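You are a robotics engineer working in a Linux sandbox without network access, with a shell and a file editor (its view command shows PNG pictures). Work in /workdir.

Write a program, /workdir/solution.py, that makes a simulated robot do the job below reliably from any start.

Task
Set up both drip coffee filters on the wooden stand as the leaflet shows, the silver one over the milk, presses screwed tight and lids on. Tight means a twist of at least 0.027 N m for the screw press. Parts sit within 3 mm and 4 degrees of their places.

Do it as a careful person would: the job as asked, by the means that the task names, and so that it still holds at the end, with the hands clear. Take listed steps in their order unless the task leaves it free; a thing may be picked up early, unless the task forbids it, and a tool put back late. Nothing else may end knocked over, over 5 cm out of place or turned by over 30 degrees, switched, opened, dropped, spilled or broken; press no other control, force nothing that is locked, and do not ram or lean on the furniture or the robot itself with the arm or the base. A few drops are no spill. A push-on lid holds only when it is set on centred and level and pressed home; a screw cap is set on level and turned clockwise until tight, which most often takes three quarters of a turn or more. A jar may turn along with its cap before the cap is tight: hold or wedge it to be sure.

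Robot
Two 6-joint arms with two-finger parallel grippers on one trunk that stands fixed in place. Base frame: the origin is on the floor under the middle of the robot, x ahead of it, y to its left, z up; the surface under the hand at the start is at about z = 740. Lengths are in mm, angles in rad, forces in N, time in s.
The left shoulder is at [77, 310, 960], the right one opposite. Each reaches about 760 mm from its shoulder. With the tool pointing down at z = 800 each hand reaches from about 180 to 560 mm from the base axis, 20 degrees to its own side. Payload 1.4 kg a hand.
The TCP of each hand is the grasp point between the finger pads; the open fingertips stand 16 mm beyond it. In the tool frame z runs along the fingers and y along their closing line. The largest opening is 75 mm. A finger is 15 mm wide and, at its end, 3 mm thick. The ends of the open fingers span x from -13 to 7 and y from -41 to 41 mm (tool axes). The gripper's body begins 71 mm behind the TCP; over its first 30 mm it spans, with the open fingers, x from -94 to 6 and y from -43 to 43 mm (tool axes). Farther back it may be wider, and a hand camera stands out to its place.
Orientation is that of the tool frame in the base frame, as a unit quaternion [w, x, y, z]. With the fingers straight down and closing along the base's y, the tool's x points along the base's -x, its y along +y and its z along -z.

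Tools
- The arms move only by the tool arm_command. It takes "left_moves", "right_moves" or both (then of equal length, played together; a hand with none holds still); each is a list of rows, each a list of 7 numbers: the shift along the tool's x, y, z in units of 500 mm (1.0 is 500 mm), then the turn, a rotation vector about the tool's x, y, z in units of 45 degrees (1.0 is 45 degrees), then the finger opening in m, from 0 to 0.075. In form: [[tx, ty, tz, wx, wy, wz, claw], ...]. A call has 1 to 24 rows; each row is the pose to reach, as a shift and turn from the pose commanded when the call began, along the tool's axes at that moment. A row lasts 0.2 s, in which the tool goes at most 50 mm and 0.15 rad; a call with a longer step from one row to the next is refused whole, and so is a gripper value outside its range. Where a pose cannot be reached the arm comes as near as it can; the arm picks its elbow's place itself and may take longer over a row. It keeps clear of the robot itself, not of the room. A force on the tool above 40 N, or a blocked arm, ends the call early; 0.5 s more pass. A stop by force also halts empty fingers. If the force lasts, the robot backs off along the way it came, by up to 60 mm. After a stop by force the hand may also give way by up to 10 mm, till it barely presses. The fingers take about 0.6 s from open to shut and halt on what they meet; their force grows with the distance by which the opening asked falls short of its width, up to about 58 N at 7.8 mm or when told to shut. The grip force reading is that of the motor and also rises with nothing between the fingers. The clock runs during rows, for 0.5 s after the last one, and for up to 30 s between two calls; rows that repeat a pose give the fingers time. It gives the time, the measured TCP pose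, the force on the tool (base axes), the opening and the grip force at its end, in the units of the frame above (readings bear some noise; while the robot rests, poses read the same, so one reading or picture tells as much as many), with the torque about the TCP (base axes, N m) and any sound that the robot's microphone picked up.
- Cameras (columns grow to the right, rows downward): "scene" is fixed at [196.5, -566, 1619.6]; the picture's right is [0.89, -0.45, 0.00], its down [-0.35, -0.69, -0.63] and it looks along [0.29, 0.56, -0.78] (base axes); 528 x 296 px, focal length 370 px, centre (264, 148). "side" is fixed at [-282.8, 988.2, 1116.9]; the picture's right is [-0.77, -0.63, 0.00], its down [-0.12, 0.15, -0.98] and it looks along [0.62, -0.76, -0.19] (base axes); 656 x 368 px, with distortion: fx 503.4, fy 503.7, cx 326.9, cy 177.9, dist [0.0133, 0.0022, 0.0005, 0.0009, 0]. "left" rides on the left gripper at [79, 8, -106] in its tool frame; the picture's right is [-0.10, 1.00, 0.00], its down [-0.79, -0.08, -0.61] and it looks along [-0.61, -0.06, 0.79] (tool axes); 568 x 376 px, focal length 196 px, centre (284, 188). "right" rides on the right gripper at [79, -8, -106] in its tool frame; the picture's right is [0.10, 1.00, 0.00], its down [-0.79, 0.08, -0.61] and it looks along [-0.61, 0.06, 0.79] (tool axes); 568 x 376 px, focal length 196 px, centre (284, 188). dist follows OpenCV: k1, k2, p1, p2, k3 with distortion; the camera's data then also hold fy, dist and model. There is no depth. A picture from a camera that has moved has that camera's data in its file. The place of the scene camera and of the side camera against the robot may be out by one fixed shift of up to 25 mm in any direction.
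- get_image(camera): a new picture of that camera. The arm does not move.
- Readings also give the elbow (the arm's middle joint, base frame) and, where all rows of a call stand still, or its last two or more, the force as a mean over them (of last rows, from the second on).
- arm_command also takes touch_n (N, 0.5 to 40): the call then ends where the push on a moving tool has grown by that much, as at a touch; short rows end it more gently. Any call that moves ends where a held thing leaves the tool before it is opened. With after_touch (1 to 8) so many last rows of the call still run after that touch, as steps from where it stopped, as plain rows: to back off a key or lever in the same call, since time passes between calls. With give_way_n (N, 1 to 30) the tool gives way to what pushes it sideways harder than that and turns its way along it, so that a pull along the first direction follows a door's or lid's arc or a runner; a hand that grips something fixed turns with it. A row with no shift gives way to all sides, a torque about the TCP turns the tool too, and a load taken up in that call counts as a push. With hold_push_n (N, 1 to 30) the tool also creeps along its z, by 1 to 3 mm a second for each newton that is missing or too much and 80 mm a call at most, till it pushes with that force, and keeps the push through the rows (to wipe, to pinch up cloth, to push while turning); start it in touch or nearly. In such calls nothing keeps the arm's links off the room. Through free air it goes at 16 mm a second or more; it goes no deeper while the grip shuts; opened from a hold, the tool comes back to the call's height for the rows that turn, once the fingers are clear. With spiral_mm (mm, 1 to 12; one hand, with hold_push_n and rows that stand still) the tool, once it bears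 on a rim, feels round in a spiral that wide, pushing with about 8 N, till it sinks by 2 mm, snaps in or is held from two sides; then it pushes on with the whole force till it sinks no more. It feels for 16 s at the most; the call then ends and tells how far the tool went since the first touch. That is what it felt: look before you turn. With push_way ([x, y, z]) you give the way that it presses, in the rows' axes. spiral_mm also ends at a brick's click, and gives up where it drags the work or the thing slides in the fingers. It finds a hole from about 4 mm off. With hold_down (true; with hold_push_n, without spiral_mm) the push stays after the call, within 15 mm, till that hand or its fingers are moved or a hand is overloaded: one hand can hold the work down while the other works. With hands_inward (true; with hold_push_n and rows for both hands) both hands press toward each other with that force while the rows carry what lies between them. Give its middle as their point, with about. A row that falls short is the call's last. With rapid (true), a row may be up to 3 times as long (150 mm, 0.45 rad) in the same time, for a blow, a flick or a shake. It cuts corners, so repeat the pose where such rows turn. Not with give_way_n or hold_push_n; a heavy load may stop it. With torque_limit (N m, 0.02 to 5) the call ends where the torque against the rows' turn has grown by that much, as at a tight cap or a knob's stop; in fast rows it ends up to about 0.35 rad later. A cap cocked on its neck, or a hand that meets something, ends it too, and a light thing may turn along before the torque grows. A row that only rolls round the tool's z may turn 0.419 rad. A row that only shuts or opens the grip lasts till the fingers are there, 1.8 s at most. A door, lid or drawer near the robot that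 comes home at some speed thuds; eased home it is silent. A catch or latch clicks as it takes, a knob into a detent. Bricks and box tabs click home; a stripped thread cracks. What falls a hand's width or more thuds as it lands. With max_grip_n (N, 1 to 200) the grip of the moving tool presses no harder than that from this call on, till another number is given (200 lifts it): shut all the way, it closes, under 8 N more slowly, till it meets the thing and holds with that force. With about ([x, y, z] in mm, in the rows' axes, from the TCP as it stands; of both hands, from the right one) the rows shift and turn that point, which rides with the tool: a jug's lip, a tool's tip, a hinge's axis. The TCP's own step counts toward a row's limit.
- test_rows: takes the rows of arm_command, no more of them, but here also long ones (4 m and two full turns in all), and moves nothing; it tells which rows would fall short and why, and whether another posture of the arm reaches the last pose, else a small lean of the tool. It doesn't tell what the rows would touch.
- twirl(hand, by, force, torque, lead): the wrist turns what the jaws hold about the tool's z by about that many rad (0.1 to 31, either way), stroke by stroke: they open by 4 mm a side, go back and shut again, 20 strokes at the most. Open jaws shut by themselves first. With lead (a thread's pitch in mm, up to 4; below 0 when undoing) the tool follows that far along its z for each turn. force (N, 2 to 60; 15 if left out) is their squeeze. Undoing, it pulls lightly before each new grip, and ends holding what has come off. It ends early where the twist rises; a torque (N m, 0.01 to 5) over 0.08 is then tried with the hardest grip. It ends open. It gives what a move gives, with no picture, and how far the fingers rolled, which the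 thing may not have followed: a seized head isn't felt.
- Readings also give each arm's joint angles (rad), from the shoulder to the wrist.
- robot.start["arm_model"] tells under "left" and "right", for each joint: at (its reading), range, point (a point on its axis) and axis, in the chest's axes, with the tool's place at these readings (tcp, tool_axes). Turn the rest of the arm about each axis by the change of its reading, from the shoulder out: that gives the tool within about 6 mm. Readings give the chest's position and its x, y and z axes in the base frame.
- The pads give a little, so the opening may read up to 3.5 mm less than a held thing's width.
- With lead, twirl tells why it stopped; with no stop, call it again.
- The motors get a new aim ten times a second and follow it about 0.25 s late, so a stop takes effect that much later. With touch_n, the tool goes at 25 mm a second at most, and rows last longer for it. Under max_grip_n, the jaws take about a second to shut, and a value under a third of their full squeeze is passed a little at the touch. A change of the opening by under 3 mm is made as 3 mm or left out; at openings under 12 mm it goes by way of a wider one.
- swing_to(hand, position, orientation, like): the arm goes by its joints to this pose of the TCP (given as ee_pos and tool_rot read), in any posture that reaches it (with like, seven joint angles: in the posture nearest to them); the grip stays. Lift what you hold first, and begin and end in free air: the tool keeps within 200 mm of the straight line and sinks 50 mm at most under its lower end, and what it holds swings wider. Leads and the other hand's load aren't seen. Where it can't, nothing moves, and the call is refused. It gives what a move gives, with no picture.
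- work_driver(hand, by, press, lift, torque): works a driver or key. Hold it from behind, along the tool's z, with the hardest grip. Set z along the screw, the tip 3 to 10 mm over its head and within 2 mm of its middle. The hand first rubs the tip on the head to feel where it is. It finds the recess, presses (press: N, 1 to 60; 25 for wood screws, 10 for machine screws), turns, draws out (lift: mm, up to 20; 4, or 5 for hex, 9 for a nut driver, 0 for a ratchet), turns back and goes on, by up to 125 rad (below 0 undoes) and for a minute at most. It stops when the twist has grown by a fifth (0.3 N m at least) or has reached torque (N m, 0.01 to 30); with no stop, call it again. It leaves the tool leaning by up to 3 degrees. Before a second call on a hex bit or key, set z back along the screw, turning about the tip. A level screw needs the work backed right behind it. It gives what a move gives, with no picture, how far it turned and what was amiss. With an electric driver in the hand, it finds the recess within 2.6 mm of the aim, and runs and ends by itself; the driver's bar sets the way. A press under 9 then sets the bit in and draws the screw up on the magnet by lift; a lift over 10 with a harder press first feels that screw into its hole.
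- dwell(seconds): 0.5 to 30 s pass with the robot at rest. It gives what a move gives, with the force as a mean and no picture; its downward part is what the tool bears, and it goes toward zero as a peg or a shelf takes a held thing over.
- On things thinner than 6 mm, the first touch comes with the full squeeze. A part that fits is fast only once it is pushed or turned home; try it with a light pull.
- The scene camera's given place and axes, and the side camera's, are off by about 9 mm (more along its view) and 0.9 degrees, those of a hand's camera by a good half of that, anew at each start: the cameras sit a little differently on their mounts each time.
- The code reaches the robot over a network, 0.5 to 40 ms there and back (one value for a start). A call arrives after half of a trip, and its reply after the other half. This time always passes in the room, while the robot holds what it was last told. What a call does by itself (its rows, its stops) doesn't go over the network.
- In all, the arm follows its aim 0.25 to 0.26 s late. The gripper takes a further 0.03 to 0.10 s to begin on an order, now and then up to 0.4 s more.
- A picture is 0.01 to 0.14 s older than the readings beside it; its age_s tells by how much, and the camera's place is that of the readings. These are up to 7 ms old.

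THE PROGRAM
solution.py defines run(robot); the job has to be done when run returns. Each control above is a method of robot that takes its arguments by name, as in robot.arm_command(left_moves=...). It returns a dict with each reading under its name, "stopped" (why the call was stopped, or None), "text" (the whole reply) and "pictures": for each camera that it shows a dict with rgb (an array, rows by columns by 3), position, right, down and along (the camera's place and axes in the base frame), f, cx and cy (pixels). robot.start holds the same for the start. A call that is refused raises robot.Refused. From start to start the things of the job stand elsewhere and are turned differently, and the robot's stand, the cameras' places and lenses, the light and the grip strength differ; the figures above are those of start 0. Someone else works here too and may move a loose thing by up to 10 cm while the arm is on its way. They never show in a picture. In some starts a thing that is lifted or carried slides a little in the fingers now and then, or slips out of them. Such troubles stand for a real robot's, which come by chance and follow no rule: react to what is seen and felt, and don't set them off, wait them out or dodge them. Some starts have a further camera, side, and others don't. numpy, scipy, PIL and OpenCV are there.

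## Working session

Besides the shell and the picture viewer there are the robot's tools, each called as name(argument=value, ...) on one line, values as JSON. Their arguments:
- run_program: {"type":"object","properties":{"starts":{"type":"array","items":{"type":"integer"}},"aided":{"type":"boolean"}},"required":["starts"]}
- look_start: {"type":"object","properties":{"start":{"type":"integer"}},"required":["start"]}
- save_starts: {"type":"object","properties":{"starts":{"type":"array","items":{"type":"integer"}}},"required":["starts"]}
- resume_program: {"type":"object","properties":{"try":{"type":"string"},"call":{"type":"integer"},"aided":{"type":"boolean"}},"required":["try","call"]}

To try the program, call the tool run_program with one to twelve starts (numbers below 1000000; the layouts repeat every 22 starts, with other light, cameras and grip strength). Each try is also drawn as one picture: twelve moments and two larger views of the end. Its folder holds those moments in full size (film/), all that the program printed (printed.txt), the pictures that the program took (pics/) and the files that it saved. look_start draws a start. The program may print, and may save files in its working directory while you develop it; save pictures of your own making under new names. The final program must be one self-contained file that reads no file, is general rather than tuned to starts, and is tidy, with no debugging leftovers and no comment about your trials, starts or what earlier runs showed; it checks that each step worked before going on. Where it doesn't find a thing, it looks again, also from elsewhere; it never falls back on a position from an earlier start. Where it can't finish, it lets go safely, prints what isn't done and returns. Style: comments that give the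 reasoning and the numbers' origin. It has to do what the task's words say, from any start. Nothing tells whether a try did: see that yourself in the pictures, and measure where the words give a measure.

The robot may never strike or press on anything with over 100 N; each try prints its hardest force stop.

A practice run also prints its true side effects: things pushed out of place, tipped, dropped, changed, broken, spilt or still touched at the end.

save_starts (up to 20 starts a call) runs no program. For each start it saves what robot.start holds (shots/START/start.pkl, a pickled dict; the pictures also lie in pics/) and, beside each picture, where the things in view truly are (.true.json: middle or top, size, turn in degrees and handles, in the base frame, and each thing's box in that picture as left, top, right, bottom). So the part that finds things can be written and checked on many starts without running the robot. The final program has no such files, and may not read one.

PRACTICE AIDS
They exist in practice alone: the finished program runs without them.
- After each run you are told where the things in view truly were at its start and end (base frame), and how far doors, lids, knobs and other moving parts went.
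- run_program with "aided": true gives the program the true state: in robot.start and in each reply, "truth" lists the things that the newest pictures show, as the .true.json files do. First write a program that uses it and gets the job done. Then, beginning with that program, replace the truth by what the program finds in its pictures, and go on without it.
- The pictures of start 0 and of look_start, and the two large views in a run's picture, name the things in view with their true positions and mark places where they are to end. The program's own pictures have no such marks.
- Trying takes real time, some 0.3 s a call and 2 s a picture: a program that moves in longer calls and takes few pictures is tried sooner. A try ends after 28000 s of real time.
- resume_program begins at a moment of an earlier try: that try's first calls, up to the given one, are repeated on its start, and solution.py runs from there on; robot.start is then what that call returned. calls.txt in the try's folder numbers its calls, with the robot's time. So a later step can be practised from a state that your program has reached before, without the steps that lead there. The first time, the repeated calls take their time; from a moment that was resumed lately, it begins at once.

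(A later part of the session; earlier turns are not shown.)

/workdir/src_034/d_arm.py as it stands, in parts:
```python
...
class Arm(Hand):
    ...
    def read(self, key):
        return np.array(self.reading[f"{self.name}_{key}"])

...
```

```bash
cd /workdir && sed -n 1,304p src/b_things.py
```

```text
# ---------------------------------------------------------------------------------------------------------------------
# The things on the table, and the hand
# ---------------------------------------------------------------------------------------------------------------------

# The table's height is given. The parts are laid out on two boards, 8 mm thick.
TABLE = 740.0
BOARD = 748.0
# The stand is 230 x 120 x 21 mm. Its recesses are 10 mm deep and lie 60 mm to either side of its middle.
STAND_HALF = np.array([115.0, 60.0])
STAND_TOP = 761.0
RECESS_FLOOR = 751.0
RECESS_RADIUS = 29.4
RECESS_AT = 60.0
# The washing trug beside the boards is 300 x 235 x 85 mm.
TRUG_HALF = np.array([150, 117.5])
TRUG_RIM = 825.0
# Which part of a rim shows as an edge: all of it, or the part toward or away from the camera.
ALL, NEAR, FAR = 0, 1, -1


@dataclass(eq=False)
class Shape:
    """A round part, measured up from its foot."""

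    name: str
    rims: list           # radius, height and side of each circular edge
    walls: list          # radius, lower and upper height of each cylinder that it is made of
    discs: list          # radius and height of each face that hides what lies behind it
    height: float
    rise: float          # how far its foot sits over the foot of the part that carries it
    entry: float         # how far its foot then lies under that part's rim
    grip_height: float   # where the pads take it, with the fingertips clear of any flange and of its seat
    grip_width: float    # what the jaws read there
    opening: float       # the jaws' opening on the way there: some mm wider, yet narrow enough to pass the neighbours
    leeway: tuple        # how far the pads may miss that spot, across and along the axis
    sure: float          # the least score of a find on the table: over what look-alikes get, under what the part gets
    plain: float         # the same for its agreement with a close picture of its seat
    weight: float = 0.3

    @property
    def radius(self):
        return max(wall[0] for wall in self.walls)

    def foot(self, place, axis):
        """Where the foot is when the part stands, leans or lies with its middle over this place."""
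        rise = axis[..., 2:]
        lifts = [radius * np.sqrt(1 - rise ** 2) - height * rise for radius, *ends in self.walls for height in ends]
        return place - axis * [1, 1, 0] * self.height / 2 + UP * np.max(lifts, 0) * (rise < 0.5)


GLASS = Shape("glass", rims=[(28.2, 82, ALL), (24.6, 82, ALL), (27.5, 0.5, NEAR)], walls=[(28, 0, 82)], discs=[],
              height=82, rise=0, entry=10, grip_height=58, grip_width=55.5, opening=70, leeway=(3, 5),
              sure=0.24, plain=0.45, weight=1.6)
SAUCER = Shape("saucer", rims=[(40, 8, FAR), (39.7, 6.4, NEAR), (27.5, 17, FAR), (29.3, 17, NEAR), (29.2, 8.3, NEAR)],
               walls=[(23.5, 0, 6), (40, 6, 8), (29.3, 8, 17)], discs=[(40, 7)],
               height=17, rise=76, entry=6, grip_height=15.5, grip_width=58.8, opening=72, leeway=(3, 2.3),
               sure=0.41, plain=0.6)
CHAMBER = Shape("chamber", rims=[(24.1, 52, ALL), (25.7, 0.4, NEAR)], walls=[(26, 0, 52)], discs=[(26, 0)],
                height=52, rise=8, entry=9, grip_height=34, grip_width=51.5, opening=65, leeway=(3, 4),
                sure=0.43, plain=0.56)
PRESS = Shape("press", rims=[(21.8, 2, FAR), (21.8, 0, NEAR), (6.8, 33, FAR)],
              walls=[(22, 0, 2), (4.4, 2, 21), (7, 21, 33)], discs=[(22, 1), (7, 32)],
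              height=33, rise=21, entry=31, grip_height=28.5, grip_width=13.8, opening=23, leeway=(2.5, 2.3),
              sure=0.29, plain=0.55)
LID = Shape("lid", rims=[(29, 7, FAR), (29, 6, NEAR), (6.2, 24.6, FAR), (6.4, 13.3, NEAR)],
            walls=[(22.5, 0, 6), (29, 6, 7), (6.5, 13, 25)], discs=[(28.6, 7), (18, 10), (6.5, 24)],
            height=25, rise=46, entry=6, grip_height=21.5, grip_width=12.8, opening=30, leeway=(2.5, 2.3),
            sure=0.39, plain=0.7)
# A saucer that has landed on its face is taken by its spigot.
UPTURNED = replace(SAUCER, rims=[(40, 11, FAR), (39.7, 9.4, NEAR), (23.3, 17, NEAR), (23.5, 11.3, NEAR)],
                   walls=[(29.3, 0, 9), (40, 9, 11), (23.5, 11, 17)], discs=[(40, 10)],
                   grip_height=18.5, grip_width=47, opening=62, leeway=(3, 1.5))
# The knob of a press that has fallen over lies on the table, which stops the fingertips a few mm early.
TOPPLED = replace(PRESS, leeway=(5, 3))


def outline(shape, distance, step):
    """The edges of a shape seen from this distance along x, each as rows of a point and a tangent every step mm."""
    pieces = []
    for radius, height, side in shape.rims:
        graze = np.arccos(radius / max(distance, radius))
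        start, end = {ALL: (0, 2 * np.pi), NEAR: (-graze, graze), FAR: (graze, 2 * np.pi - graze)}[side]
        pieces.append(arc(radius, height, start, end, int(np.ceil(radius * (end - start) / step))))
    for radius, low, high in shape.walls:
        # The sides of a lower wall are too few pixels long to count.
        if high - low > 7:
            x = radius ** 2 / max(distance, radius)
            for y in np.sqrt(radius ** 2 - x ** 2) * np.array([1, -1]):
                pieces.append(line([x, y, low], [x, y, high], int(np.ceil((high - low) / step))))
    return pieces


def toward(eye, position, axis):
    """Axes with z along the part's axis and x toward the eye, and the eye's distance from that axis."""
    across = np.cross(axis, eye - position)
    y = unit(across)
    return np.stack([np.cross(y, axis), y, np.broadcast_to(axis, y.shape)], -1), norm(across)


class Unknown:
    """Numbers that the pictures refine: how far they now lie from their prior, and how far they are likely to."""

    def __init__(self, spread):
        self.spread = np.array(spread, float)
        self.value = np.zeros(len(self.spread))


class Thing:
    """Something on the table, with a pose that can be fitted to pictures."""

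    # The share of its outline that lay on an edge in the last fit: 0.5 to 0.9 where it is, under 0.35 elsewhere.
    agreement = 0.0

    def __init__(self, position, turn):
        self.put(position, turn)

    def put(self, position, turn, spread=(0,) * 6, pivot=0.0):
        """Take this pose as the prior. By spread, it may shift along its axes and turn round them, pivot mm up."""
        self.prior, self.pivot, self.error = (np.array(position, float), turn), pivot, Unknown(spread)

    def loosen(self, spread):
        """Take the present pose as the prior."""
        self.put(self.position, self.turn, spread)

    def start_at(self, position, turn):
        """Let the next fit begin at this pose, though it is still drawn toward the prior."""
        origin, axes = self.prior
        shift = position - origin + (turn - axes)[:, 2] * self.pivot
        self.error.value = np.concatenate([shift @ axes, rotvec(turn @ axes.T) @ axes]) * (self.error.spread > 0)

    @property
    def position(self):
        origin, axes = self.prior
        swing = (axes - self.turn)[:, 2] * self.pivot if self.pivot else 0
        return origin + axes @ self.error.value[:3] + swing

    @property
    def turn(self):
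        axes = self.prior[1]
        return rot(axes @ self.error.value[3:]) @ axes

    def twists(self):
        """How it moves with each of its six errors."""
        axes = self.prior[1].T
        return np.vstack([slides(axes), turns(self.position + self.turn[:, 2] * self.pivot, axes)])


class Part(Thing):
    """A glass or a part of a filter. Its position is the middle of its foot."""

    def __init__(self, name, shape, position=(0, 0, 0), axis=UP):
        super().__init__(position, leaning(axis))
        self.name = name
        self.kind = self.shape = shape   # what it is, and what it looks like the way it rests
        self.side, self.below = 0, None  # its recess (1 or -1), and the part that is to carry it
        self.found = False
        self.may_be_seated = False       # it has been on its way to its seat, so that is where to look first
        self.seated = self.askew = self.tight = False
        self.places_tried, self.ways_tried = [], []

    @property
    def axis(self):
        return self.turn[:, 2]

    @property
    def lean(self):
        return np.degrees(np.arccos(min(self.axis[2], 1)))

    @property
    def lies(self):
        return self.lean > 60

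    @property
    def middle(self):
        return self.position + self.axis * self.shape.height / 2

    def edges(self, eye, step):
        """Points and tangents of its outline as seen from the eye."""
        frame, distance = toward(eye, self.position, self.axis)
        local = np.vstack(outline(self.shape, distance, step))
        return self.position + local[:, :3] @ frame.T, local[:, 3:] @ frame.T

    def distance(self, points):
        local = (points - self.position) @ self.turn
        out, up = norm(local[..., :2]), local[..., 2]
        return np.min([beyond(out - radius, np.maximum(low - up, up - high))
                       for radius, low, high in self.shape.walls], 0)

    def may_hide(self, eye, thing):
        """A quick test that spares the next one. Glass hides nothing, and no two parts span over 130 mm."""
        aside = norm(np.cross(unit(thing.position - eye), self.position - eye))
        return self.shape is not GLASS and (aside < 130 or isinstance(thing, Stand))

    def hides(self, eye, points):
        """Whose way to the eye runs through a disc or a wall. These count a hair smaller, to spare their own rims."""
        hidden = np.zeros(len(points), bool)
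        start, way = (points - self.position) @ self.turn, unit(eye - points) @ self.turn
        for radius, height in self.shape.discs:
            far = (height - start[:, 2]) / (way[:, 2] + 1e-9)
            hidden |= (far > 1) & (norm(start[:, :2] + far[:, None] * way[:, :2]) < radius - 0.5)
        a, b = (way[:, :2] ** 2).sum(1), (start[:, :2] * way[:, :2]).sum(1)
        for radius, low, high in self.shape.walls:
            square = b ** 2 - a * ((start[:, :2] ** 2).sum(1) - (radius - 0.3) ** 2)
            for sign in (1, -1):
                far = (sign * np.sqrt(abs(square)) - b) / a
                height = start[:, 2] + far * way[:, 2]
                hidden |= (square > 0) & (far > 1) & (height > low) & (height < high) & (far < norm(eye - points))
        return hidden


class Box(Thing):
    """An upright box, turned by heading (rad)."""

    def __init__(self, centre, heading, half, top):
        super().__init__([*centre, TABLE], rot(UP * heading))
        self.half, self.top = np.array(half), top

    @property
    def corners(self):
        return self.half * [[1, 1], [-1, 1], [-1, -1], [1, -1]]

    def distance(self, points):
        outside = abs((points - self.position) @ self.turn)[..., :2] - self.half
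        return beyond(beyond(outside[..., 0], outside[..., 1]), points[..., 2] - self.top)


class Trug(Box):
    def edges(self, eye, step):
        """The straight parts of the rim, between its rounded corners."""
        corners = np.column_stack([self.corners, [self.top - TABLE] * 4])
        local = np.vstack([line(0.9 * a + 0.1 * b, 0.1 * a + 0.9 * b, 25)
                           for a, b in zip(corners, np.roll(corners, -1, 0))])
        return self.position + local[:, :3] @ self.turn.T, local[:, 3:] @ self.turn.T

    def may_hide(self, eye, thing):
        return False


class Stand(Box):
    name = "stand"

    def __init__(self, centre, heading):
        super().__init__(centre, heading, STAND_HALF, STAND_TOP)

    def recess(self, side):
        return self.position + self.turn @ [side * RECESS_AT, 0, RECESS_FLOOR - TABLE]

    def edges(self, eye, step):
        """The rims of the recesses, the top's edges, and the lower edges of the faces that are turned to the eye."""
        eye, top = (eye - self.position) @ self.turn, STAND_TOP - TABLE
        pieces = [arc(RECESS_RADIUS, top, 0, 2 * np.pi, int(185 / step)) + [x, 0, 0, 0, 0, 0]
                  for x in (RECESS_AT, -RECESS_AT)]
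        for a, b in zip(self.corners, np.roll(self.corners, -1, 0)):
            faces_eye = (eye[:2] - a) @ unit(a + b) > 0
            # The shadow at the foot puts the lower edge about 1 mm up.
            for height in (top, 1.2) if faces_eye else (top,):
                pieces.append(line([*a, height], [*b, height], int(norm(b - a) / step / 2)))
        local = np.vstack(pieces)
        return self.position + local[:, :3] @ self.turn.T, local[:, 3:] @ self.turn.T

    def may_hide(self, eye, thing):
        return thing is not self

    def hides(self, eye, points):
        """What lies down in a recess."""
        local = (points - self.position) @ self.turn
        return (abs(local[:, :2]) < STAND_HALF - 1).all(1) & (local[:, 2] < STAND_TOP - TABLE - 0.5)


# Where the robot won't let a hand go: the beam that carries its shoulders, and its trunk.
BODY = [Box([0, 0], 0, [155, 480], 915), Box([0, 0], 0, [125, 130], 1500)]

# One finger in the tool frame, with y counted from its inner face: the two edges that its camera sees, and its hull.
FINGER_BACK = np.array([[6.5, 2.2, 13.5], [6.5, 7.1, -12.5], [6.5, 24.0, -52.0]])
FINGER_FACE = np.array([[-6.0, 0, 11.5], [-14.0, 0, 3.0], [-26.0, 0, -14.5]])
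FINGER_HULL = np.array([[7, 0, 16], [7, 3, 16], [-8, 0, 16], [-8, 3, 16], [7, 8, -13], [7, 0, -62], [7, 27, -62],
                        [-62, 0, -62], [-62, 27, -62]], float)
PALM_HULL = np.array([[x, y, z] for x in (7, -94) for y in (-62, 62) for z in (-58, -130)], float)


def on_finger(points, side, opening):
    return (points + [0, opening / 2, 0]) * [1, side, 1]


def finger_edges(opening):
    pieces = []
    for side, edge in itertools.product((1, -1), (FINGER_BACK, FINGER_FACE)):
        corners = on_finger(edge, side, opening)
        pieces += [line(a, b, int(norm(b - a) / 3)) for a, b in zip(corners, corners[1:])]
    return np.vstack(pieces)


def hand_balls(opening):
    """The hand as balls in the tool frame, one row of x, y, z and radius each. The fingers are bare points."""
    finger = [[x, y, z, 0] for z in (16, 8, 0, -8, -16, -26, -36, -47, -58)
              for x in np.linspace(7, np.interp(z, [-58, 16], [-60, -8]), 3)
              for y in (opening / 2, opening / 2 + np.interp(z, [-58, -13, 16], [26, 7.5, 3]))]
    rack = grid([-3, -30, -56, -83], [0, 25, opening / 2 + 22], [-72, -92], [11])
    half = np.vstack([finger, rack])
    body = grid([-44], [0], [-115, -150, -190, -230], [48])
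    camera = [[30, 0, -125, 12], [55, 0, -122, 12], [85, 5, -113, 19], [85, -5, -113, 19]]
    return np.vstack([half, half * [1, -1, 1, 1], body, camera])
```

```bash
cd /workdir && for f in dev/e8.py dev/t82.py dev/t83.py dev/t84.py dev/snap.py dev/hook.py; do echo "=== $f"; cat $f; done; ls runs | tail -30
```

```text
=== dev/e8.py
# practice only: build the stacks without presses, then push them off centre and centre them again
def run(robot):
    robot = begin(robot); rng = np.random.default_rng(int(abs(robot.start['left_ee_pos'][0] * 1000)))
    J = Job(robot); todo = Job.to_do
    J.to_do = lambda: [p for p in todo(J) if p.kind is not PRESS]
    try:
        J.work()
        for k in range(4):
            lid = J.parts[8 + k % 2]
            if lid.seated:
                note('PUSH'); a = rng.uniform(0, 7)
                J.slide(lid, J.stand.recess(lid.side) * [1, 1, 0] - lid.position * [1, 1, 0] + 4.5 * np.array([np.cos(a), np.sin(a), 0])); J.centre(lid)
        J.retire(); print('todo', [p.name for p in J.to_do()])
    except Exception as e:
        note('FAIL', traceback.format_exc()); print(repr(e))
    finish()
=== dev/t82.py
"""offline variants of measure_stack on run 036"""
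import sys,pickle,copy; sys.path.insert(0,'/workdir/dev')
import numpy as np,snap,vt
from snap import m
def dataset(runs):
    for d in runs:
        C=vt.calls(d); D={x['n']:x for x in pickle.load(open(f'/workdir/runs/{d}/data.pkl','rb')) if x['kind']=='centre'}
        for name,n,J,arm,lid in snap.cases(d,('measure_stack',)):
            ks=[i for i in range(n,min(n+20,len(C))) if C[i][0]=='get_image'][:2]
            if len(ks)<2 or ks[1] not in D or len(D[ks[1]]['true'])<2: continue
            P=[]
            for k in ks:
                a=J.arms[C[k][1]['camera']=='right']; r=C[k-1][2]
                P.append((a,C[k][2]['pictures'][a.name],r))
            yield d,n,J,lid,P,np.array(D[ks[1]]['true']),D[ks[1]]['mine']
def views_of(J,lid,P):
    V=[]; single=[]
    for a,p,r in P:
        a.reading=r; a.trim=np.zeros(6); a.play=np.zeros(6); v=m.View(a,p,75.); J.sight_stack(a,v,lid.side); V.append(v); single.append([q.position.copy() for q in (lid,lid.below)])
    return V,np.array(single)
if __name__=='__main__':
    out=[]
    for d,n,J,lid,P,true,mine in dataset(['036_start%d'%s for s in (77,73,76,78,58,53)]):
        rec=J.stand.recess(lid.side); V,single=views_of(J,lid,P); stack=[p for p in J.stack(lid.side) if p.shape is not m.PRESS]; others=[p for p in J.parts if p not in stack]
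        res={'run':mine}; off=lambda:np.array([(p.position-rec)[:2] for p in (lid,lid.below)])
        A=np.array([m.unit(np.cross(m.UP,lid.position-v.eye))[:2] for v in V])
        res['lines']=np.array([np.linalg.solve(A,[A[k]@(single[k,j]-rec)[:2] for k in (0,1)]) for j in (0,1)])
        saved=[v.error.value.copy() for v in V]; z=[p.position[2] for p in stack]; l=lid.position.copy()
        for key,spread,reach in (('zfree',[2,2,2,0,0,0],(2,2)),('zfree3',[3,3,3,0,0,0],(3,2,2))):
            for v,e in zip(V,saved): v.error.value[:]=e; v.update()
            for i,(p,h) in enumerate(zip(stack,z)): p.put([*(rec[:2]+(l-rec)[:2]*[.3,.6,1,1][i]),h],np.eye(3),spread)
            m.fit(V,[J.stand,*stack],reach,others,also=V); res[key]=off(); res[key+'_z']=np.array([p.position[2]-h for p,h in zip(stack,z)])
        out.append((d,lid.side,true,res))
    pickle.dump(out,open('/tmp/t82.pkl','wb'))
    for key in ('run','lines','zfree','zfree3'):
        E=np.array([r[key]-t for _,_,t,r in out]); print(key,len(E),'mean',E.mean(0).round(2).tolist(),'rms',np.sqrt((E**2).mean(0)).round(2).tolist())
        for d in sorted({o[0] for o in out}):
            print('    ',d[-2:],*['%s~%s'%(e.mean(0).ravel(),e.std(0).ravel()) for s in (1,-1) for e in [np.array([r[key]-t for dd,ss,t,r in out if dd==d and ss==s])]]) if key in('lines','zfree') else 0
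    print(np.array([r['zfree_z'] for *_,r in out]).mean(0))
=== dev/t83.py
"""more variants of measure_stack"""
import sys,pickle,copy; sys.path.insert(0,'/workdir/dev')
import numpy as np,snap,vt,t82
from snap import m
out=[]; acc={}
for d,n,J,lid,P,true,mine in t82.dataset(['036_start%d'%s for s in (77,73,76,78,58,53)]):
    V,single=t82.views_of(J,lid,P); stack=[p for p in J.stack(lid.side) if p.shape is not m.PRESS]; others=[p for p in J.parts if p not in stack]
    T={t['name']:t for a,p,r in P for t in r['truth'] if 'size' in t}; m.G['r'].seen=list(T.values()); u=m.true_of(J.stand); tp=[m.true_of(p) for p in stack]
    if not u or not all(tp): continue
    c=np.array(u['centre'],float); dd=m.rot(m.UP*np.radians(u['yaw']))[:,0]*60; tr=np.array([(t['centre']-min(c+dd,c-dd,key=lambda p:m.norm(p[:2]-t['centre'][:2])))[:2] for t in tp])
    saved=[v.error.value.copy() for v in V]; z=[p.position[2] for p in stack]; l=lid.position.copy(); S=J.stand.position,J.stand.turn; res={}; rec=J.stand.recess(lid.side)
    for key,st,vs,reach in (('base',0,1,(3,2,2)),('standfree',1,1,(3,2,2)),('loose',0,3,(3,2,2)),('sf_tight',1,.5,(3,2,2)),('sf_fine',1,1,(3,2,2,1))):
        J.stand.put(*S,np.array([3,3,3,0,0,.01])*st)
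        for v,e in zip(V,saved): v.error=m.Unknown(2*m.VIEW_SPREAD*vs); v.error.value[:]=e; v.update()
        for i,(p,h) in enumerate(zip(stack,z)): p.put([*(rec[:2]+(l-rec)[:2]*[.3,.6,1,1][i]),h],np.eye(3),[3,3,3,0,0,0])
        m.fit(V,[J.stand,*stack],reach,others,also=V); res[key]=np.array([(p.position-J.stand.recess(lid.side))[:2] for p in stack])-tr
        if key=='standfree': vt.resid(V,[J.stand],acc)
    out.append((d,lid.side,rec[0]>S[0][0],res))
for key in out[0][3]:
    for far in (True,False):
        G={}
        for d,s,f,r in out:
            if f==far: G.setdefault((d,s),[]).append(r[key])
        M=np.array([np.mean(g,0) for g in G.values()]); sd=np.mean([np.std(g,0) for g in G.values()],0)
        print('%-10s'%key,'far ' if far else 'near','mean',M.mean(0).ravel(),'between',M.std(0).ravel(),'within',sd.ravel())
vt.report(acc)
=== dev/t84.py
"""stand edge model variants for measure_stack"""
import sys,pickle,copy; sys.path.insert(0,'/workdir/dev')
import numpy as np,snap,vt,t82
from snap import m
PAR={}
def edges(self, eye, step):
    eye, top = (eye - self.position) @ self.turn, 21.
    pieces = [m.arc(m.RECESS_RADIUS, top, 0, 2 * np.pi, int(185 / step)) + [x, 0, 0, 0, 0, 0] for x in (60, -60)]
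    for a, b in zip(self.corners, np.roll(self.corners, -1, 0)):
        faces_eye = (eye[:2] - a) @ m.unit(a + b) > 0
        for height in PAR['near'] if faces_eye else PAR['far']:
            pieces.append(m.line([*a, height], [*b, height], int(m.norm(b - a) / step / 2)))
    local = np.vstack(pieces)
    return self.position + local[:, :3] @ self.turn.T, local[:, 3:] @ self.turn.T
old=m.Stand.edges
VAR={'base':((21,1.2),(21,)),'low2':((21,2.2),(21,)),'both':((20.5,1.9),(21,)),'top20':((20,1.2),(21,)),'nolow':((21,),(21,)),'all':((20.3,1.9),(20.3,))}
m.Stand.hides=lambda self,eye,points:(abs(((points - self.position) @ self.turn)[:, :2]) < m.STAND_HALF - 1).all(1) & (points[:, 2] < 760.5)
out=[]; acc={k:{} for k in VAR}
for d,n,J,lid,P,true,mine in t82.dataset(['036_start%d'%s for s in (77,73,76,78,58,53)]):
    if n%2: continue
    m.Stand.edges=old; V,single=t82.views_of(J,lid,P); m.Stand.edges=edges
    stack=[p for p in J.stack(lid.side) if p.shape is not m.PRESS]; others=[p for p in J.parts if p not in stack]
    T={t['name']:t for a,p,r in P for t in r['truth'] if 'size' in t}; m.G['r'].seen=list(T.values()); u=m.true_of(J.stand); tp=[m.true_of(p) for p in stack]
    if not u or not all(tp): continue
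    c=np.array(u['centre'],float); dd=m.rot(m.UP*np.radians(u['yaw']))[:,0]*60; tr=np.array([(t['centre']-min(c+dd,c-dd,key=lambda p:m.norm(p[:2]-t['centre'][:2])))[:2] for t in tp])
    saved=[v.error.value.copy() for v in V]; z=[p.position[2] for p in stack]; l=lid.position.copy(); S=J.stand.position,J.stand.turn; res={}; rec=J.stand.recess(lid.side)
    for key,(PAR['near'],PAR['far']) in VAR.items():
        for v,e in zip(V,saved): v.error.value[:]=e; v.update()
        for i,(p,h) in enumerate(zip(stack,z)): p.put([*(rec[:2]+(l-rec)[:2]*[.3,.6,1,1][i]),h],np.eye(3),[3,3,3,0,0,0])
        m.fit(V,[J.stand,*stack],(3,2,2),others,also=V); res[key]=np.array([(p.position-J.stand.recess(lid.side))[:2] for p in stack])-tr
        res[key]=np.vstack([res[key],[stack[1].position[2]-z[1],stack[3].position[2]-z[3]]])
        vt.resid(V,[J.stand],acc[key])
    out.append((d,lid.side,rec[0]>S[0][0],res))
for key in out[0][3]:
    for far in (True,False):
        G={}
        for d,s,f,r in out:
            if f==far: G.setdefault((d,s),[]).append(r[key])
        M=np.array([np.mean(g,0) for g in G.values()])
        print('%-6s'%key,'far ' if far else 'near','mean',M.mean(0).ravel(),'between',M.std(0).ravel()[4:8],end='' if not far else '\n')
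    vt.report(acc[key])
=== dev/snap.py
"""cases(run, kinds) -> (name, n, J, arm, part, truth lookup); the job is in the state just before that look"""
import sys,pickle,numpy as np
sys.path.insert(0,'/workdir/dev')
import replay,vt
m=replay.load(hooks=('hook.py',)); m._dump=lambda *a:None; m.note=lambda *a:None
np.set_printoptions(precision=1,suppress=True,linewidth=190)
def cases(d,kinds,shapes=None,ns=None):
    C=vt.calls(d)
    class R:
        start=C[0][2]; Refused=KeyError
        def get_image(s,camera): return C[s.n][2]
    r=R(); m.G['r']=r; J=m.Job(r)
    for name,n,ai,pi,S in vt.calls(f'/workdir/runs/{d}/snaps.pkl'):
        if name not in kinds or n>=len(C) or ns and n not in ns: continue
        J.stand=m.Stand([0,0],0); J.clutter=[m.Box([0,0],0,c['half'],c['top']) for c in S['clutter']]
        for t,s in zip([J.stand]+J.parts+J.clutter,[S['stand']]+S['parts']+S['clutter']):
            t.put(s['position'],s['turn'],np.zeros(6)); t.__dict__.update({k:s[k] for k in ('seated','tight','may_be_seated') if k in s})
        for a,s in zip(J.arms,S['arms']):
            a.error.value[:]=s['value']; a.__dict__.update({k:v for k,v in s.items() if k!='value'}); a.grasp=s.get('grasp',s['hold']); a.held=None if s['held'] is None else J.parts[s['held']]
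            a.reading=next(C[i][2] for i in range(n,-1,-1) if C[i][0]!='get_image')
        m.G.update(S['gauge']); r.n=n; r.seen=[t for t in C[n][2].get('truth',[]) if 'size' in t]
        arm=J.arms[ai]; part=arm.held if pi is None else J.parts[pi]
        if shapes is None or part.shape.name in shapes: yield name,n,J,arm,part
def rel(J,arm,part):
    """(mine, true) offsets from the seat in the hand's heading"""
    t=m.true_of(part); u=m.true_of(part.below or J.stand); Y=m.rot(m.UP*np.arctan2(-arm.pose[1][0,1],arm.pose[1][1,1]))
    mine=(part.position-(part.below.position if part.below else J.stand.recess(part.side)))*[1,1,0]@Y+m.UP*(part.position[2]-J.seat(part)[2])
    if not(t and u): return mine,None
    c=np.array(u['centre'],float)
    if part.below is None:
        d=m.rot(m.UP*np.radians(u['yaw']))[:,0]*60; c=min(c+d,c-d,key=lambda p:m.norm(p[:2]-t['centre'][:2]))
    return mine,(np.array(t['centre'])-c)*[1,1,0]@Y+m.UP*(t['centre'][2]-part.shape.height/2-J.seat(part)[2])
=== dev/hook.py


# ---- dev hook
import pickle, time, traceback
np.set_printoptions(precision=1, suppress=True, linewidth=200, legacy='1.25')
class Recorder:
    def __init__(s, robot):
        s._r = robot; s.start = robot.start; s.Refused = robot.Refused; s.f = open('calls.pkl', 'wb'); s.n = 0; s.truth = {}; s.t = 0; s.all = []
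        pickle.dump(('start', {}, robot.start), s.f); s.note(robot.start)
    def note(s, r):
        s.t = r.get('time_s', s.t); s.seen = [t for t in r.get('truth', []) if 'size' in t]
        s.truth.update({(t['name'], 'press' in t['name'] and t['centre'][1] > 0): t for t in s.seen}); s.all = list(s.truth.values())
    def __getattr__(s, name):
        def call(**kw):
            r = getattr(s._r, name)(**kw); s.n += 1
            pickle.dump((name, kw, {k: (v[:1500] if k == 'text' else v) for k, v in r.items()}), s.f); s.f.flush(); s.note(r)
            return r
        return call

LOGF = open('log.txt', 'w'); G = {}; DATA = []
KEY = {'glass': ('glass of', 'tumbler'), 'saucer': ('silver filter saucer', 'red filter saucer'), 'chamber': ('silver filter chamber', 'red filter chamber'), 'press': ('screw press',) * 2, 'lid': ('silver filter lid', 'red filter lid')}
def true_of(part, seen=None):
    seen = G['r'].seen if seen is None else seen
    if isinstance(part, Stand): c = [t for t in seen if 'stand' in t['name']]
    else: c = [t for t in seen if KEY[part.shape.name][part.side < 0] in t['name']]
    t = min(c, key=lambda t: norm(np.array(t['centre']) - part.position), default=None)
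    return None if t is None or norm(np.array(t['centre']) - part.position) > 150 else t
def middle(part): return part.position + part.axis * part.shape.height / 2
def to_true(p): return G['turn'] @ (p - G['mine']) + G['true'] if 'turn' in G else p
def err(part):
    t = true_of(part)
    return '?' if t is None else '%s t%d/%d' % (to_true(middle(part)) - t['centre'], part.lean, t['tilt'])
def note(kind, *a):
    r = G['r']; o = a
    if kind == 'surveyed':
        J = G['job'] = a[0]; t = true_of(J.stand, r.all)
        if t:
            d = (t['yaw'] - np.degrees(np.arctan2(J.stand.turn[1, 0], J.stand.turn[0, 0])) + 90) % 180 - 90
            G.update(turn=rot(UP * np.radians(d)), mine=J.stand.position, true=np.array([*t['centre'][:2], TABLE])); r.seen = r.all
        o = [err(p) for p in J.parts] + [np.degrees(h.error.value[3:6]) for h in J.arms] + [h.mount_shift for h in J.arms] + [(b.position, b.half) for b in J.clutter[:1]]
    if kind == 'sight': o = 'a%.2f' % a[1].agreement, err(a[1]), 'trim', a[0].trim * 1e3
    if kind == 'hold':
        foot, ax = a[0].hold; o = 'a%.2f' % a[1].agreement, 'pad(ahead,side,h)', (PAD - foot) @ stance(a[0].hold, np.zeros(3), UP, 0)[1].T, 'tilt %.1f %.1f' % (np.degrees(np.arctan2(-ax[0], -ax[2])), np.degrees(ax[1])), err(a[1])
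    if kind in ('seat', 'seated', 'askew'):
        arm, part, way, seen = a; J = G['job']; t = true_of(part); u = true_of(part.below or J.stand); Y = rot(UP * np.arctan2(arm.pose[1][0, 1] * -1, arm.pose[1][1, 1]))
        mine = part.position - (part.below.position if part.below else J.stand.recess(part.side)); tw = None
        if t and u:
            c = np.array(u['centre'], float)
            if part.below is None:
                d = rot(UP * np.radians(u['yaw']))[:, 0] * 60; c = min(c + d, c - d, key=lambda p: norm(p[:2] - t['centre'][:2]))
            tw = (np.array(t['centre']) - c) * [1, 1, 0] @ Y + UP * (t['foot_top_z'][0] - J.seat(part)[2])
        o = 'rel', mine * [1, 1, 0] @ Y - UP * way[2], 'true', tw, 't%.1f/%s' % (part.lean, t and t['tilt']), 'a', ' '.join('%.2f' % s.agreement for s in seen), 'trim', arm.trim * 1e3, 'F', arm.read('contact_force')
        DATA.append(dict(kind=kind, n=r.n, shape=part.shape.name, side=part.side, arm=arm.name, mine=mine @ Y, way=way @ Y, true=tw, tilt=np.degrees(np.arccos(-arm.pose[1][2, 2]))))
    if kind in ('press', 'stroke'):
        arm, press = a[:2]; J = G['job']; t = true_of(press); u = true_of(press.below); o = []
        if kind == 'press':
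            o = ['a%.2f/%.2f' % (press.agreement, press.below.agreement), 'sunk %.1f' % (J.seat(press)[2] - press.position[2])]
            if t and u: o += ['true %.0f' % (u['centre'][2] + 11.5 - t['centre'][2]), 'rel', (t['yaw'] - u['yaw']) % 360, 'ch', u['yaw'], u['centre'], u['tilt']]
        else: o = [a[2], 'Tz', arm.read('wrist_torque')[2], 'F', arm.read('contact_force'), 'w', arm.read('grip_width')]
    if kind == 'centre':
        lid, ways = a; u = true_of(G['job'].stand, r.all); tw = []
        for p in (lid, lid.below):
            t = true_of(p)
            if t:
                c = np.array(u['centre'], float); d = rot(UP * np.radians(u['yaw']))[:, 0] * 60; tw.append((t['centre'] - min(c + d, c - d, key=lambda p: norm(p[:2] - t['centre'][:2])))[:2])
        o = lid.side, 'lid', -ways[0, :2], 'ch', -ways[1, :2], 'max %.1f' % norm(ways).max(), 'true', *tw, 'a%.2f/%.2f' % (lid.agreement, lid.below.agreement)
        DATA.append(dict(kind=kind, n=r.n, side=lid.side, mine=-ways[:, :2], true=tw))
    print('%d %.0fs %s' % (r.n, r.t, kind), *o, file=LOGF, flush=True)
def begin(robot):
    G['r'] = robot = Recorder(robot); return robot
def finish():
    pickle.dump(DATA, open('data.pkl', 'wb'))
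SNAP = open('snaps.pkl', 'wb')
def dump_state(J):
    th = lambda t: dict(position=t.position, turn=t.turn, **{k: getattr(t, k) for k in ('seated', 'tight', 'may_be_seated', 'half', 'top') if hasattr(t, k)})
    return dict(stand=th(J.stand), parts=[th(p) for p in J.parts], clutter=[th(c) for c in J.clutter], gauge={k: G[k] for k in ('turn', 'mine', 'true') if k in G},
                arms=[dict(value=a.error.value.copy(), held=a.held and J.parts.index(a.held), **{k: copy.deepcopy(getattr(a, k)) for k in ('mount_shift', 'play', 'trim', 'hold', 'grasp', 'droop', 'opening')}) for a in J.arms])
def snapped(name):
    old = getattr(Job, name)
    def new(J, arm, *a, **k):
        if name != 'sight' or not a[1]:
            _dump((name, G['r'].n + 1, J.arms.index(arm), J.parts.index(a[0]) if a else None, dump_state(J)), SNAP); SNAP.flush()
        return old(J, arm, *a, **k)
    setattr(Job, name, new)
_dump = pickle.dump
for _n in ('sight', 'sight_seat', 'sits_right', 'sight_press'): snapped(_n)
_ms = Job.measure_stack
def _measure(J, lid):
    _dump(('measure_stack', G['r'].n + 1, 0, J.parts.index(lid), dump_state(J)), SNAP); SNAP.flush()
    return _ms(J, lid)
Job.measure_stack = _measure
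032_start13
032_start3
032_start7
032_start9
033_start0
033_start1
033_start12
033_start3
033_start4
033_start6
033_start65
033_start7
033_start9
034_start70
034_start71
034_start72
034_start73
034_start74
034_start75
034_start76
034_start77
034_start78
034_start79
036_start53
036_start58
036_start70
036_start73
036_start76
036_start77
036_start78
```

```bash
cd /workdir && ls start0 start0/pics runs/034_start70 && cat start0/pics/000_scene.json | head -50; ls shots | head -30; python3 -c "
import json,glob
f=sorted(glob.glob('shots/0/pics/*scene*.true.json'))
print(f); print(open(f[0]).read()[:3000])"
```

```text
runs/034_start70:
calls.txt
film
film.png
pics
printed.txt
solution.py

start0:
pics

start0/pics:
000_left.json
000_left.png
000_right.json
000_right.png
000_scene.json
000_scene.png
000_side.json
000_side.png
{"position": [196.5, -566.0, 1619.6], "right": [0.8912, -0.4535, 0.0], "down": [-0.3523, -0.6924, -0.6297], "along": [0.2856, 0.5612, -0.7769], "f": 369.5, "cx": 264.0, "cy": 148.0, "age_s": 0.031}0
1
10
11
12
13
14
15
16
17
18
19
2
20
21
22
23
24
25
26
27
28
29
3
30
31
32
33
34
35
['shots/0/pics/000_scene.true.json']
{"time_s": 0.0, "things": [{"name": "wooden coffee stand", "centre": [475.0, -27.0, 750.0], "size": [230.0, 120.0, 21.0], "yaw": 171.0, "tilt": 0, "foot_top_z": [740.0, 761.0], "box": [219, 143, 308, 198]}, {"name": "glass of condensed milk", "centre": [628.0, 272.0, 789.0], "size": [56.0, 56.0, 82.0], "yaw": -165.0, "tilt": 0, "foot_top_z": [748.0, 830.0], "box": [256, 66, 273, 95]}, {"name": "silver filter saucer", "centre": [542.0, -183.0, 756.0], "size": [80.0, 80.0, 17.0], "yaw": 147.0, "tilt": 0, "foot_top_z": [748.0, 765.0], "box": [296, 189, 326, 215]}, {"name": "silver filter chamber", "centre": [620.0, 400.0, 774.0], "size": [52.0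, 52.0, 52.0], "yaw": 61.0, "tilt": 0, "foot_top_z": [748.0, 800.0], "box": [238, 53, 253, 73]}, {"name": "silver filter lid", "centre": [460.0, 390.0, 760.0], "size": [58.0, 58.0, 25.0], "yaw": -117.0, "tilt": 0, "foot_top_z": [748.0, 773.0], "box": [197, 76, 214, 88]}, {"name": "empty coffee tumbler", "centre": [649.0, -217.0, 789.0], "size": [56.0, 56.0, 82.0], "yaw": -23.0, "tilt": 0, "foot_top_z": [748.0, 830.0], "box": [341, 172, 368, 206]}, {"name": "red filter saucer", "centre": [490.0, 215.0, 756.0], "size": [80.0, 80.0, 17.0], "yaw": -79.0, "tilt": 0, "foot_top_z": [748.0, 765.0], "box": [221, 103, 246, 121]}, {"name": "red filter chamber", "centre": [571.0, -356.0, 774.0], "size": [52.0, 52.0, 52.0], "yaw": 41.0, "tilt": 0, "foot_top_z": [748.0, 800.0], "box": [347, 234, 373, 264]}, {"name": "red filter lid", "centre": [475.0, -347.0, 760.0], "size": [58.0, 58.0, 25.0], "yaw": -55.0, "tilt": 0, "foot_top_z": [748.0, 773.0], "box": [313, 255, 335, 277]}, {"name": "screw press", "centre": [666.0, 190.0, 764.0], "size": [44.0, 44.0, 33.0], "yaw": -105.0, "tilt": 0, "foot_top_z": [748.0, 781.0], "box": [279, 93, 292, 106]}, {"name": "screw press", "centre": [668.0, -314.0, 764.0], "size": [44.0, 44.0, 33.0], "yaw": -29.0, "tilt": 0, "foot_top_z": [748.0, 781.0], "box": [370, 215, 387, 232]}, {"name": "coffee glass board", "centre": [552.0, 293.0, 744.0], "size": [260.0, 250.0, 8.0], "yaw": -79.0, "tilt": 0, "foot_top_z": [740.0, 748.0], "box": [190, 64, 293, 133]}, {"name": "blue washing trug", "centre": [585.0, -567.0, 782.0], "size": [300.0, 235.0, 85.0], "yaw": 180.0, "tilt": 0, "foot_top_z": [740.0, 825.0], "box": [357, 249, 490, 296]}, {"name": "yellow t-shirt", "centre": [594.0, -570.0, 777.0], "corners": [[549.0, -669.0, 747.0], [694.0, -500.0, 748.0], [645.0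, -469.0, 749.0], [476.0, -618.0, 753.0]], "top_z": 856.0, "own_corners": [[590.0, -491.0, 746.0], [598.0, -563.0, 746.0], [496.0, -619.0, 746.0], [671.0, -516.0, 746.0]], "lies_open": 0.21, "neck": [571.0, -654.0, 750.0], "box": [393, 280, 444, 296]}, {"name": "drip filter board", "centre": [572.0, -312.0, 744.0], "size": [260.0, 250.0, 8.0], "yaw": -90.0, "tilt": 0, "foot_top_z": [740.0, 748.0], "box": [280, 182, 419, 296]}]}
```

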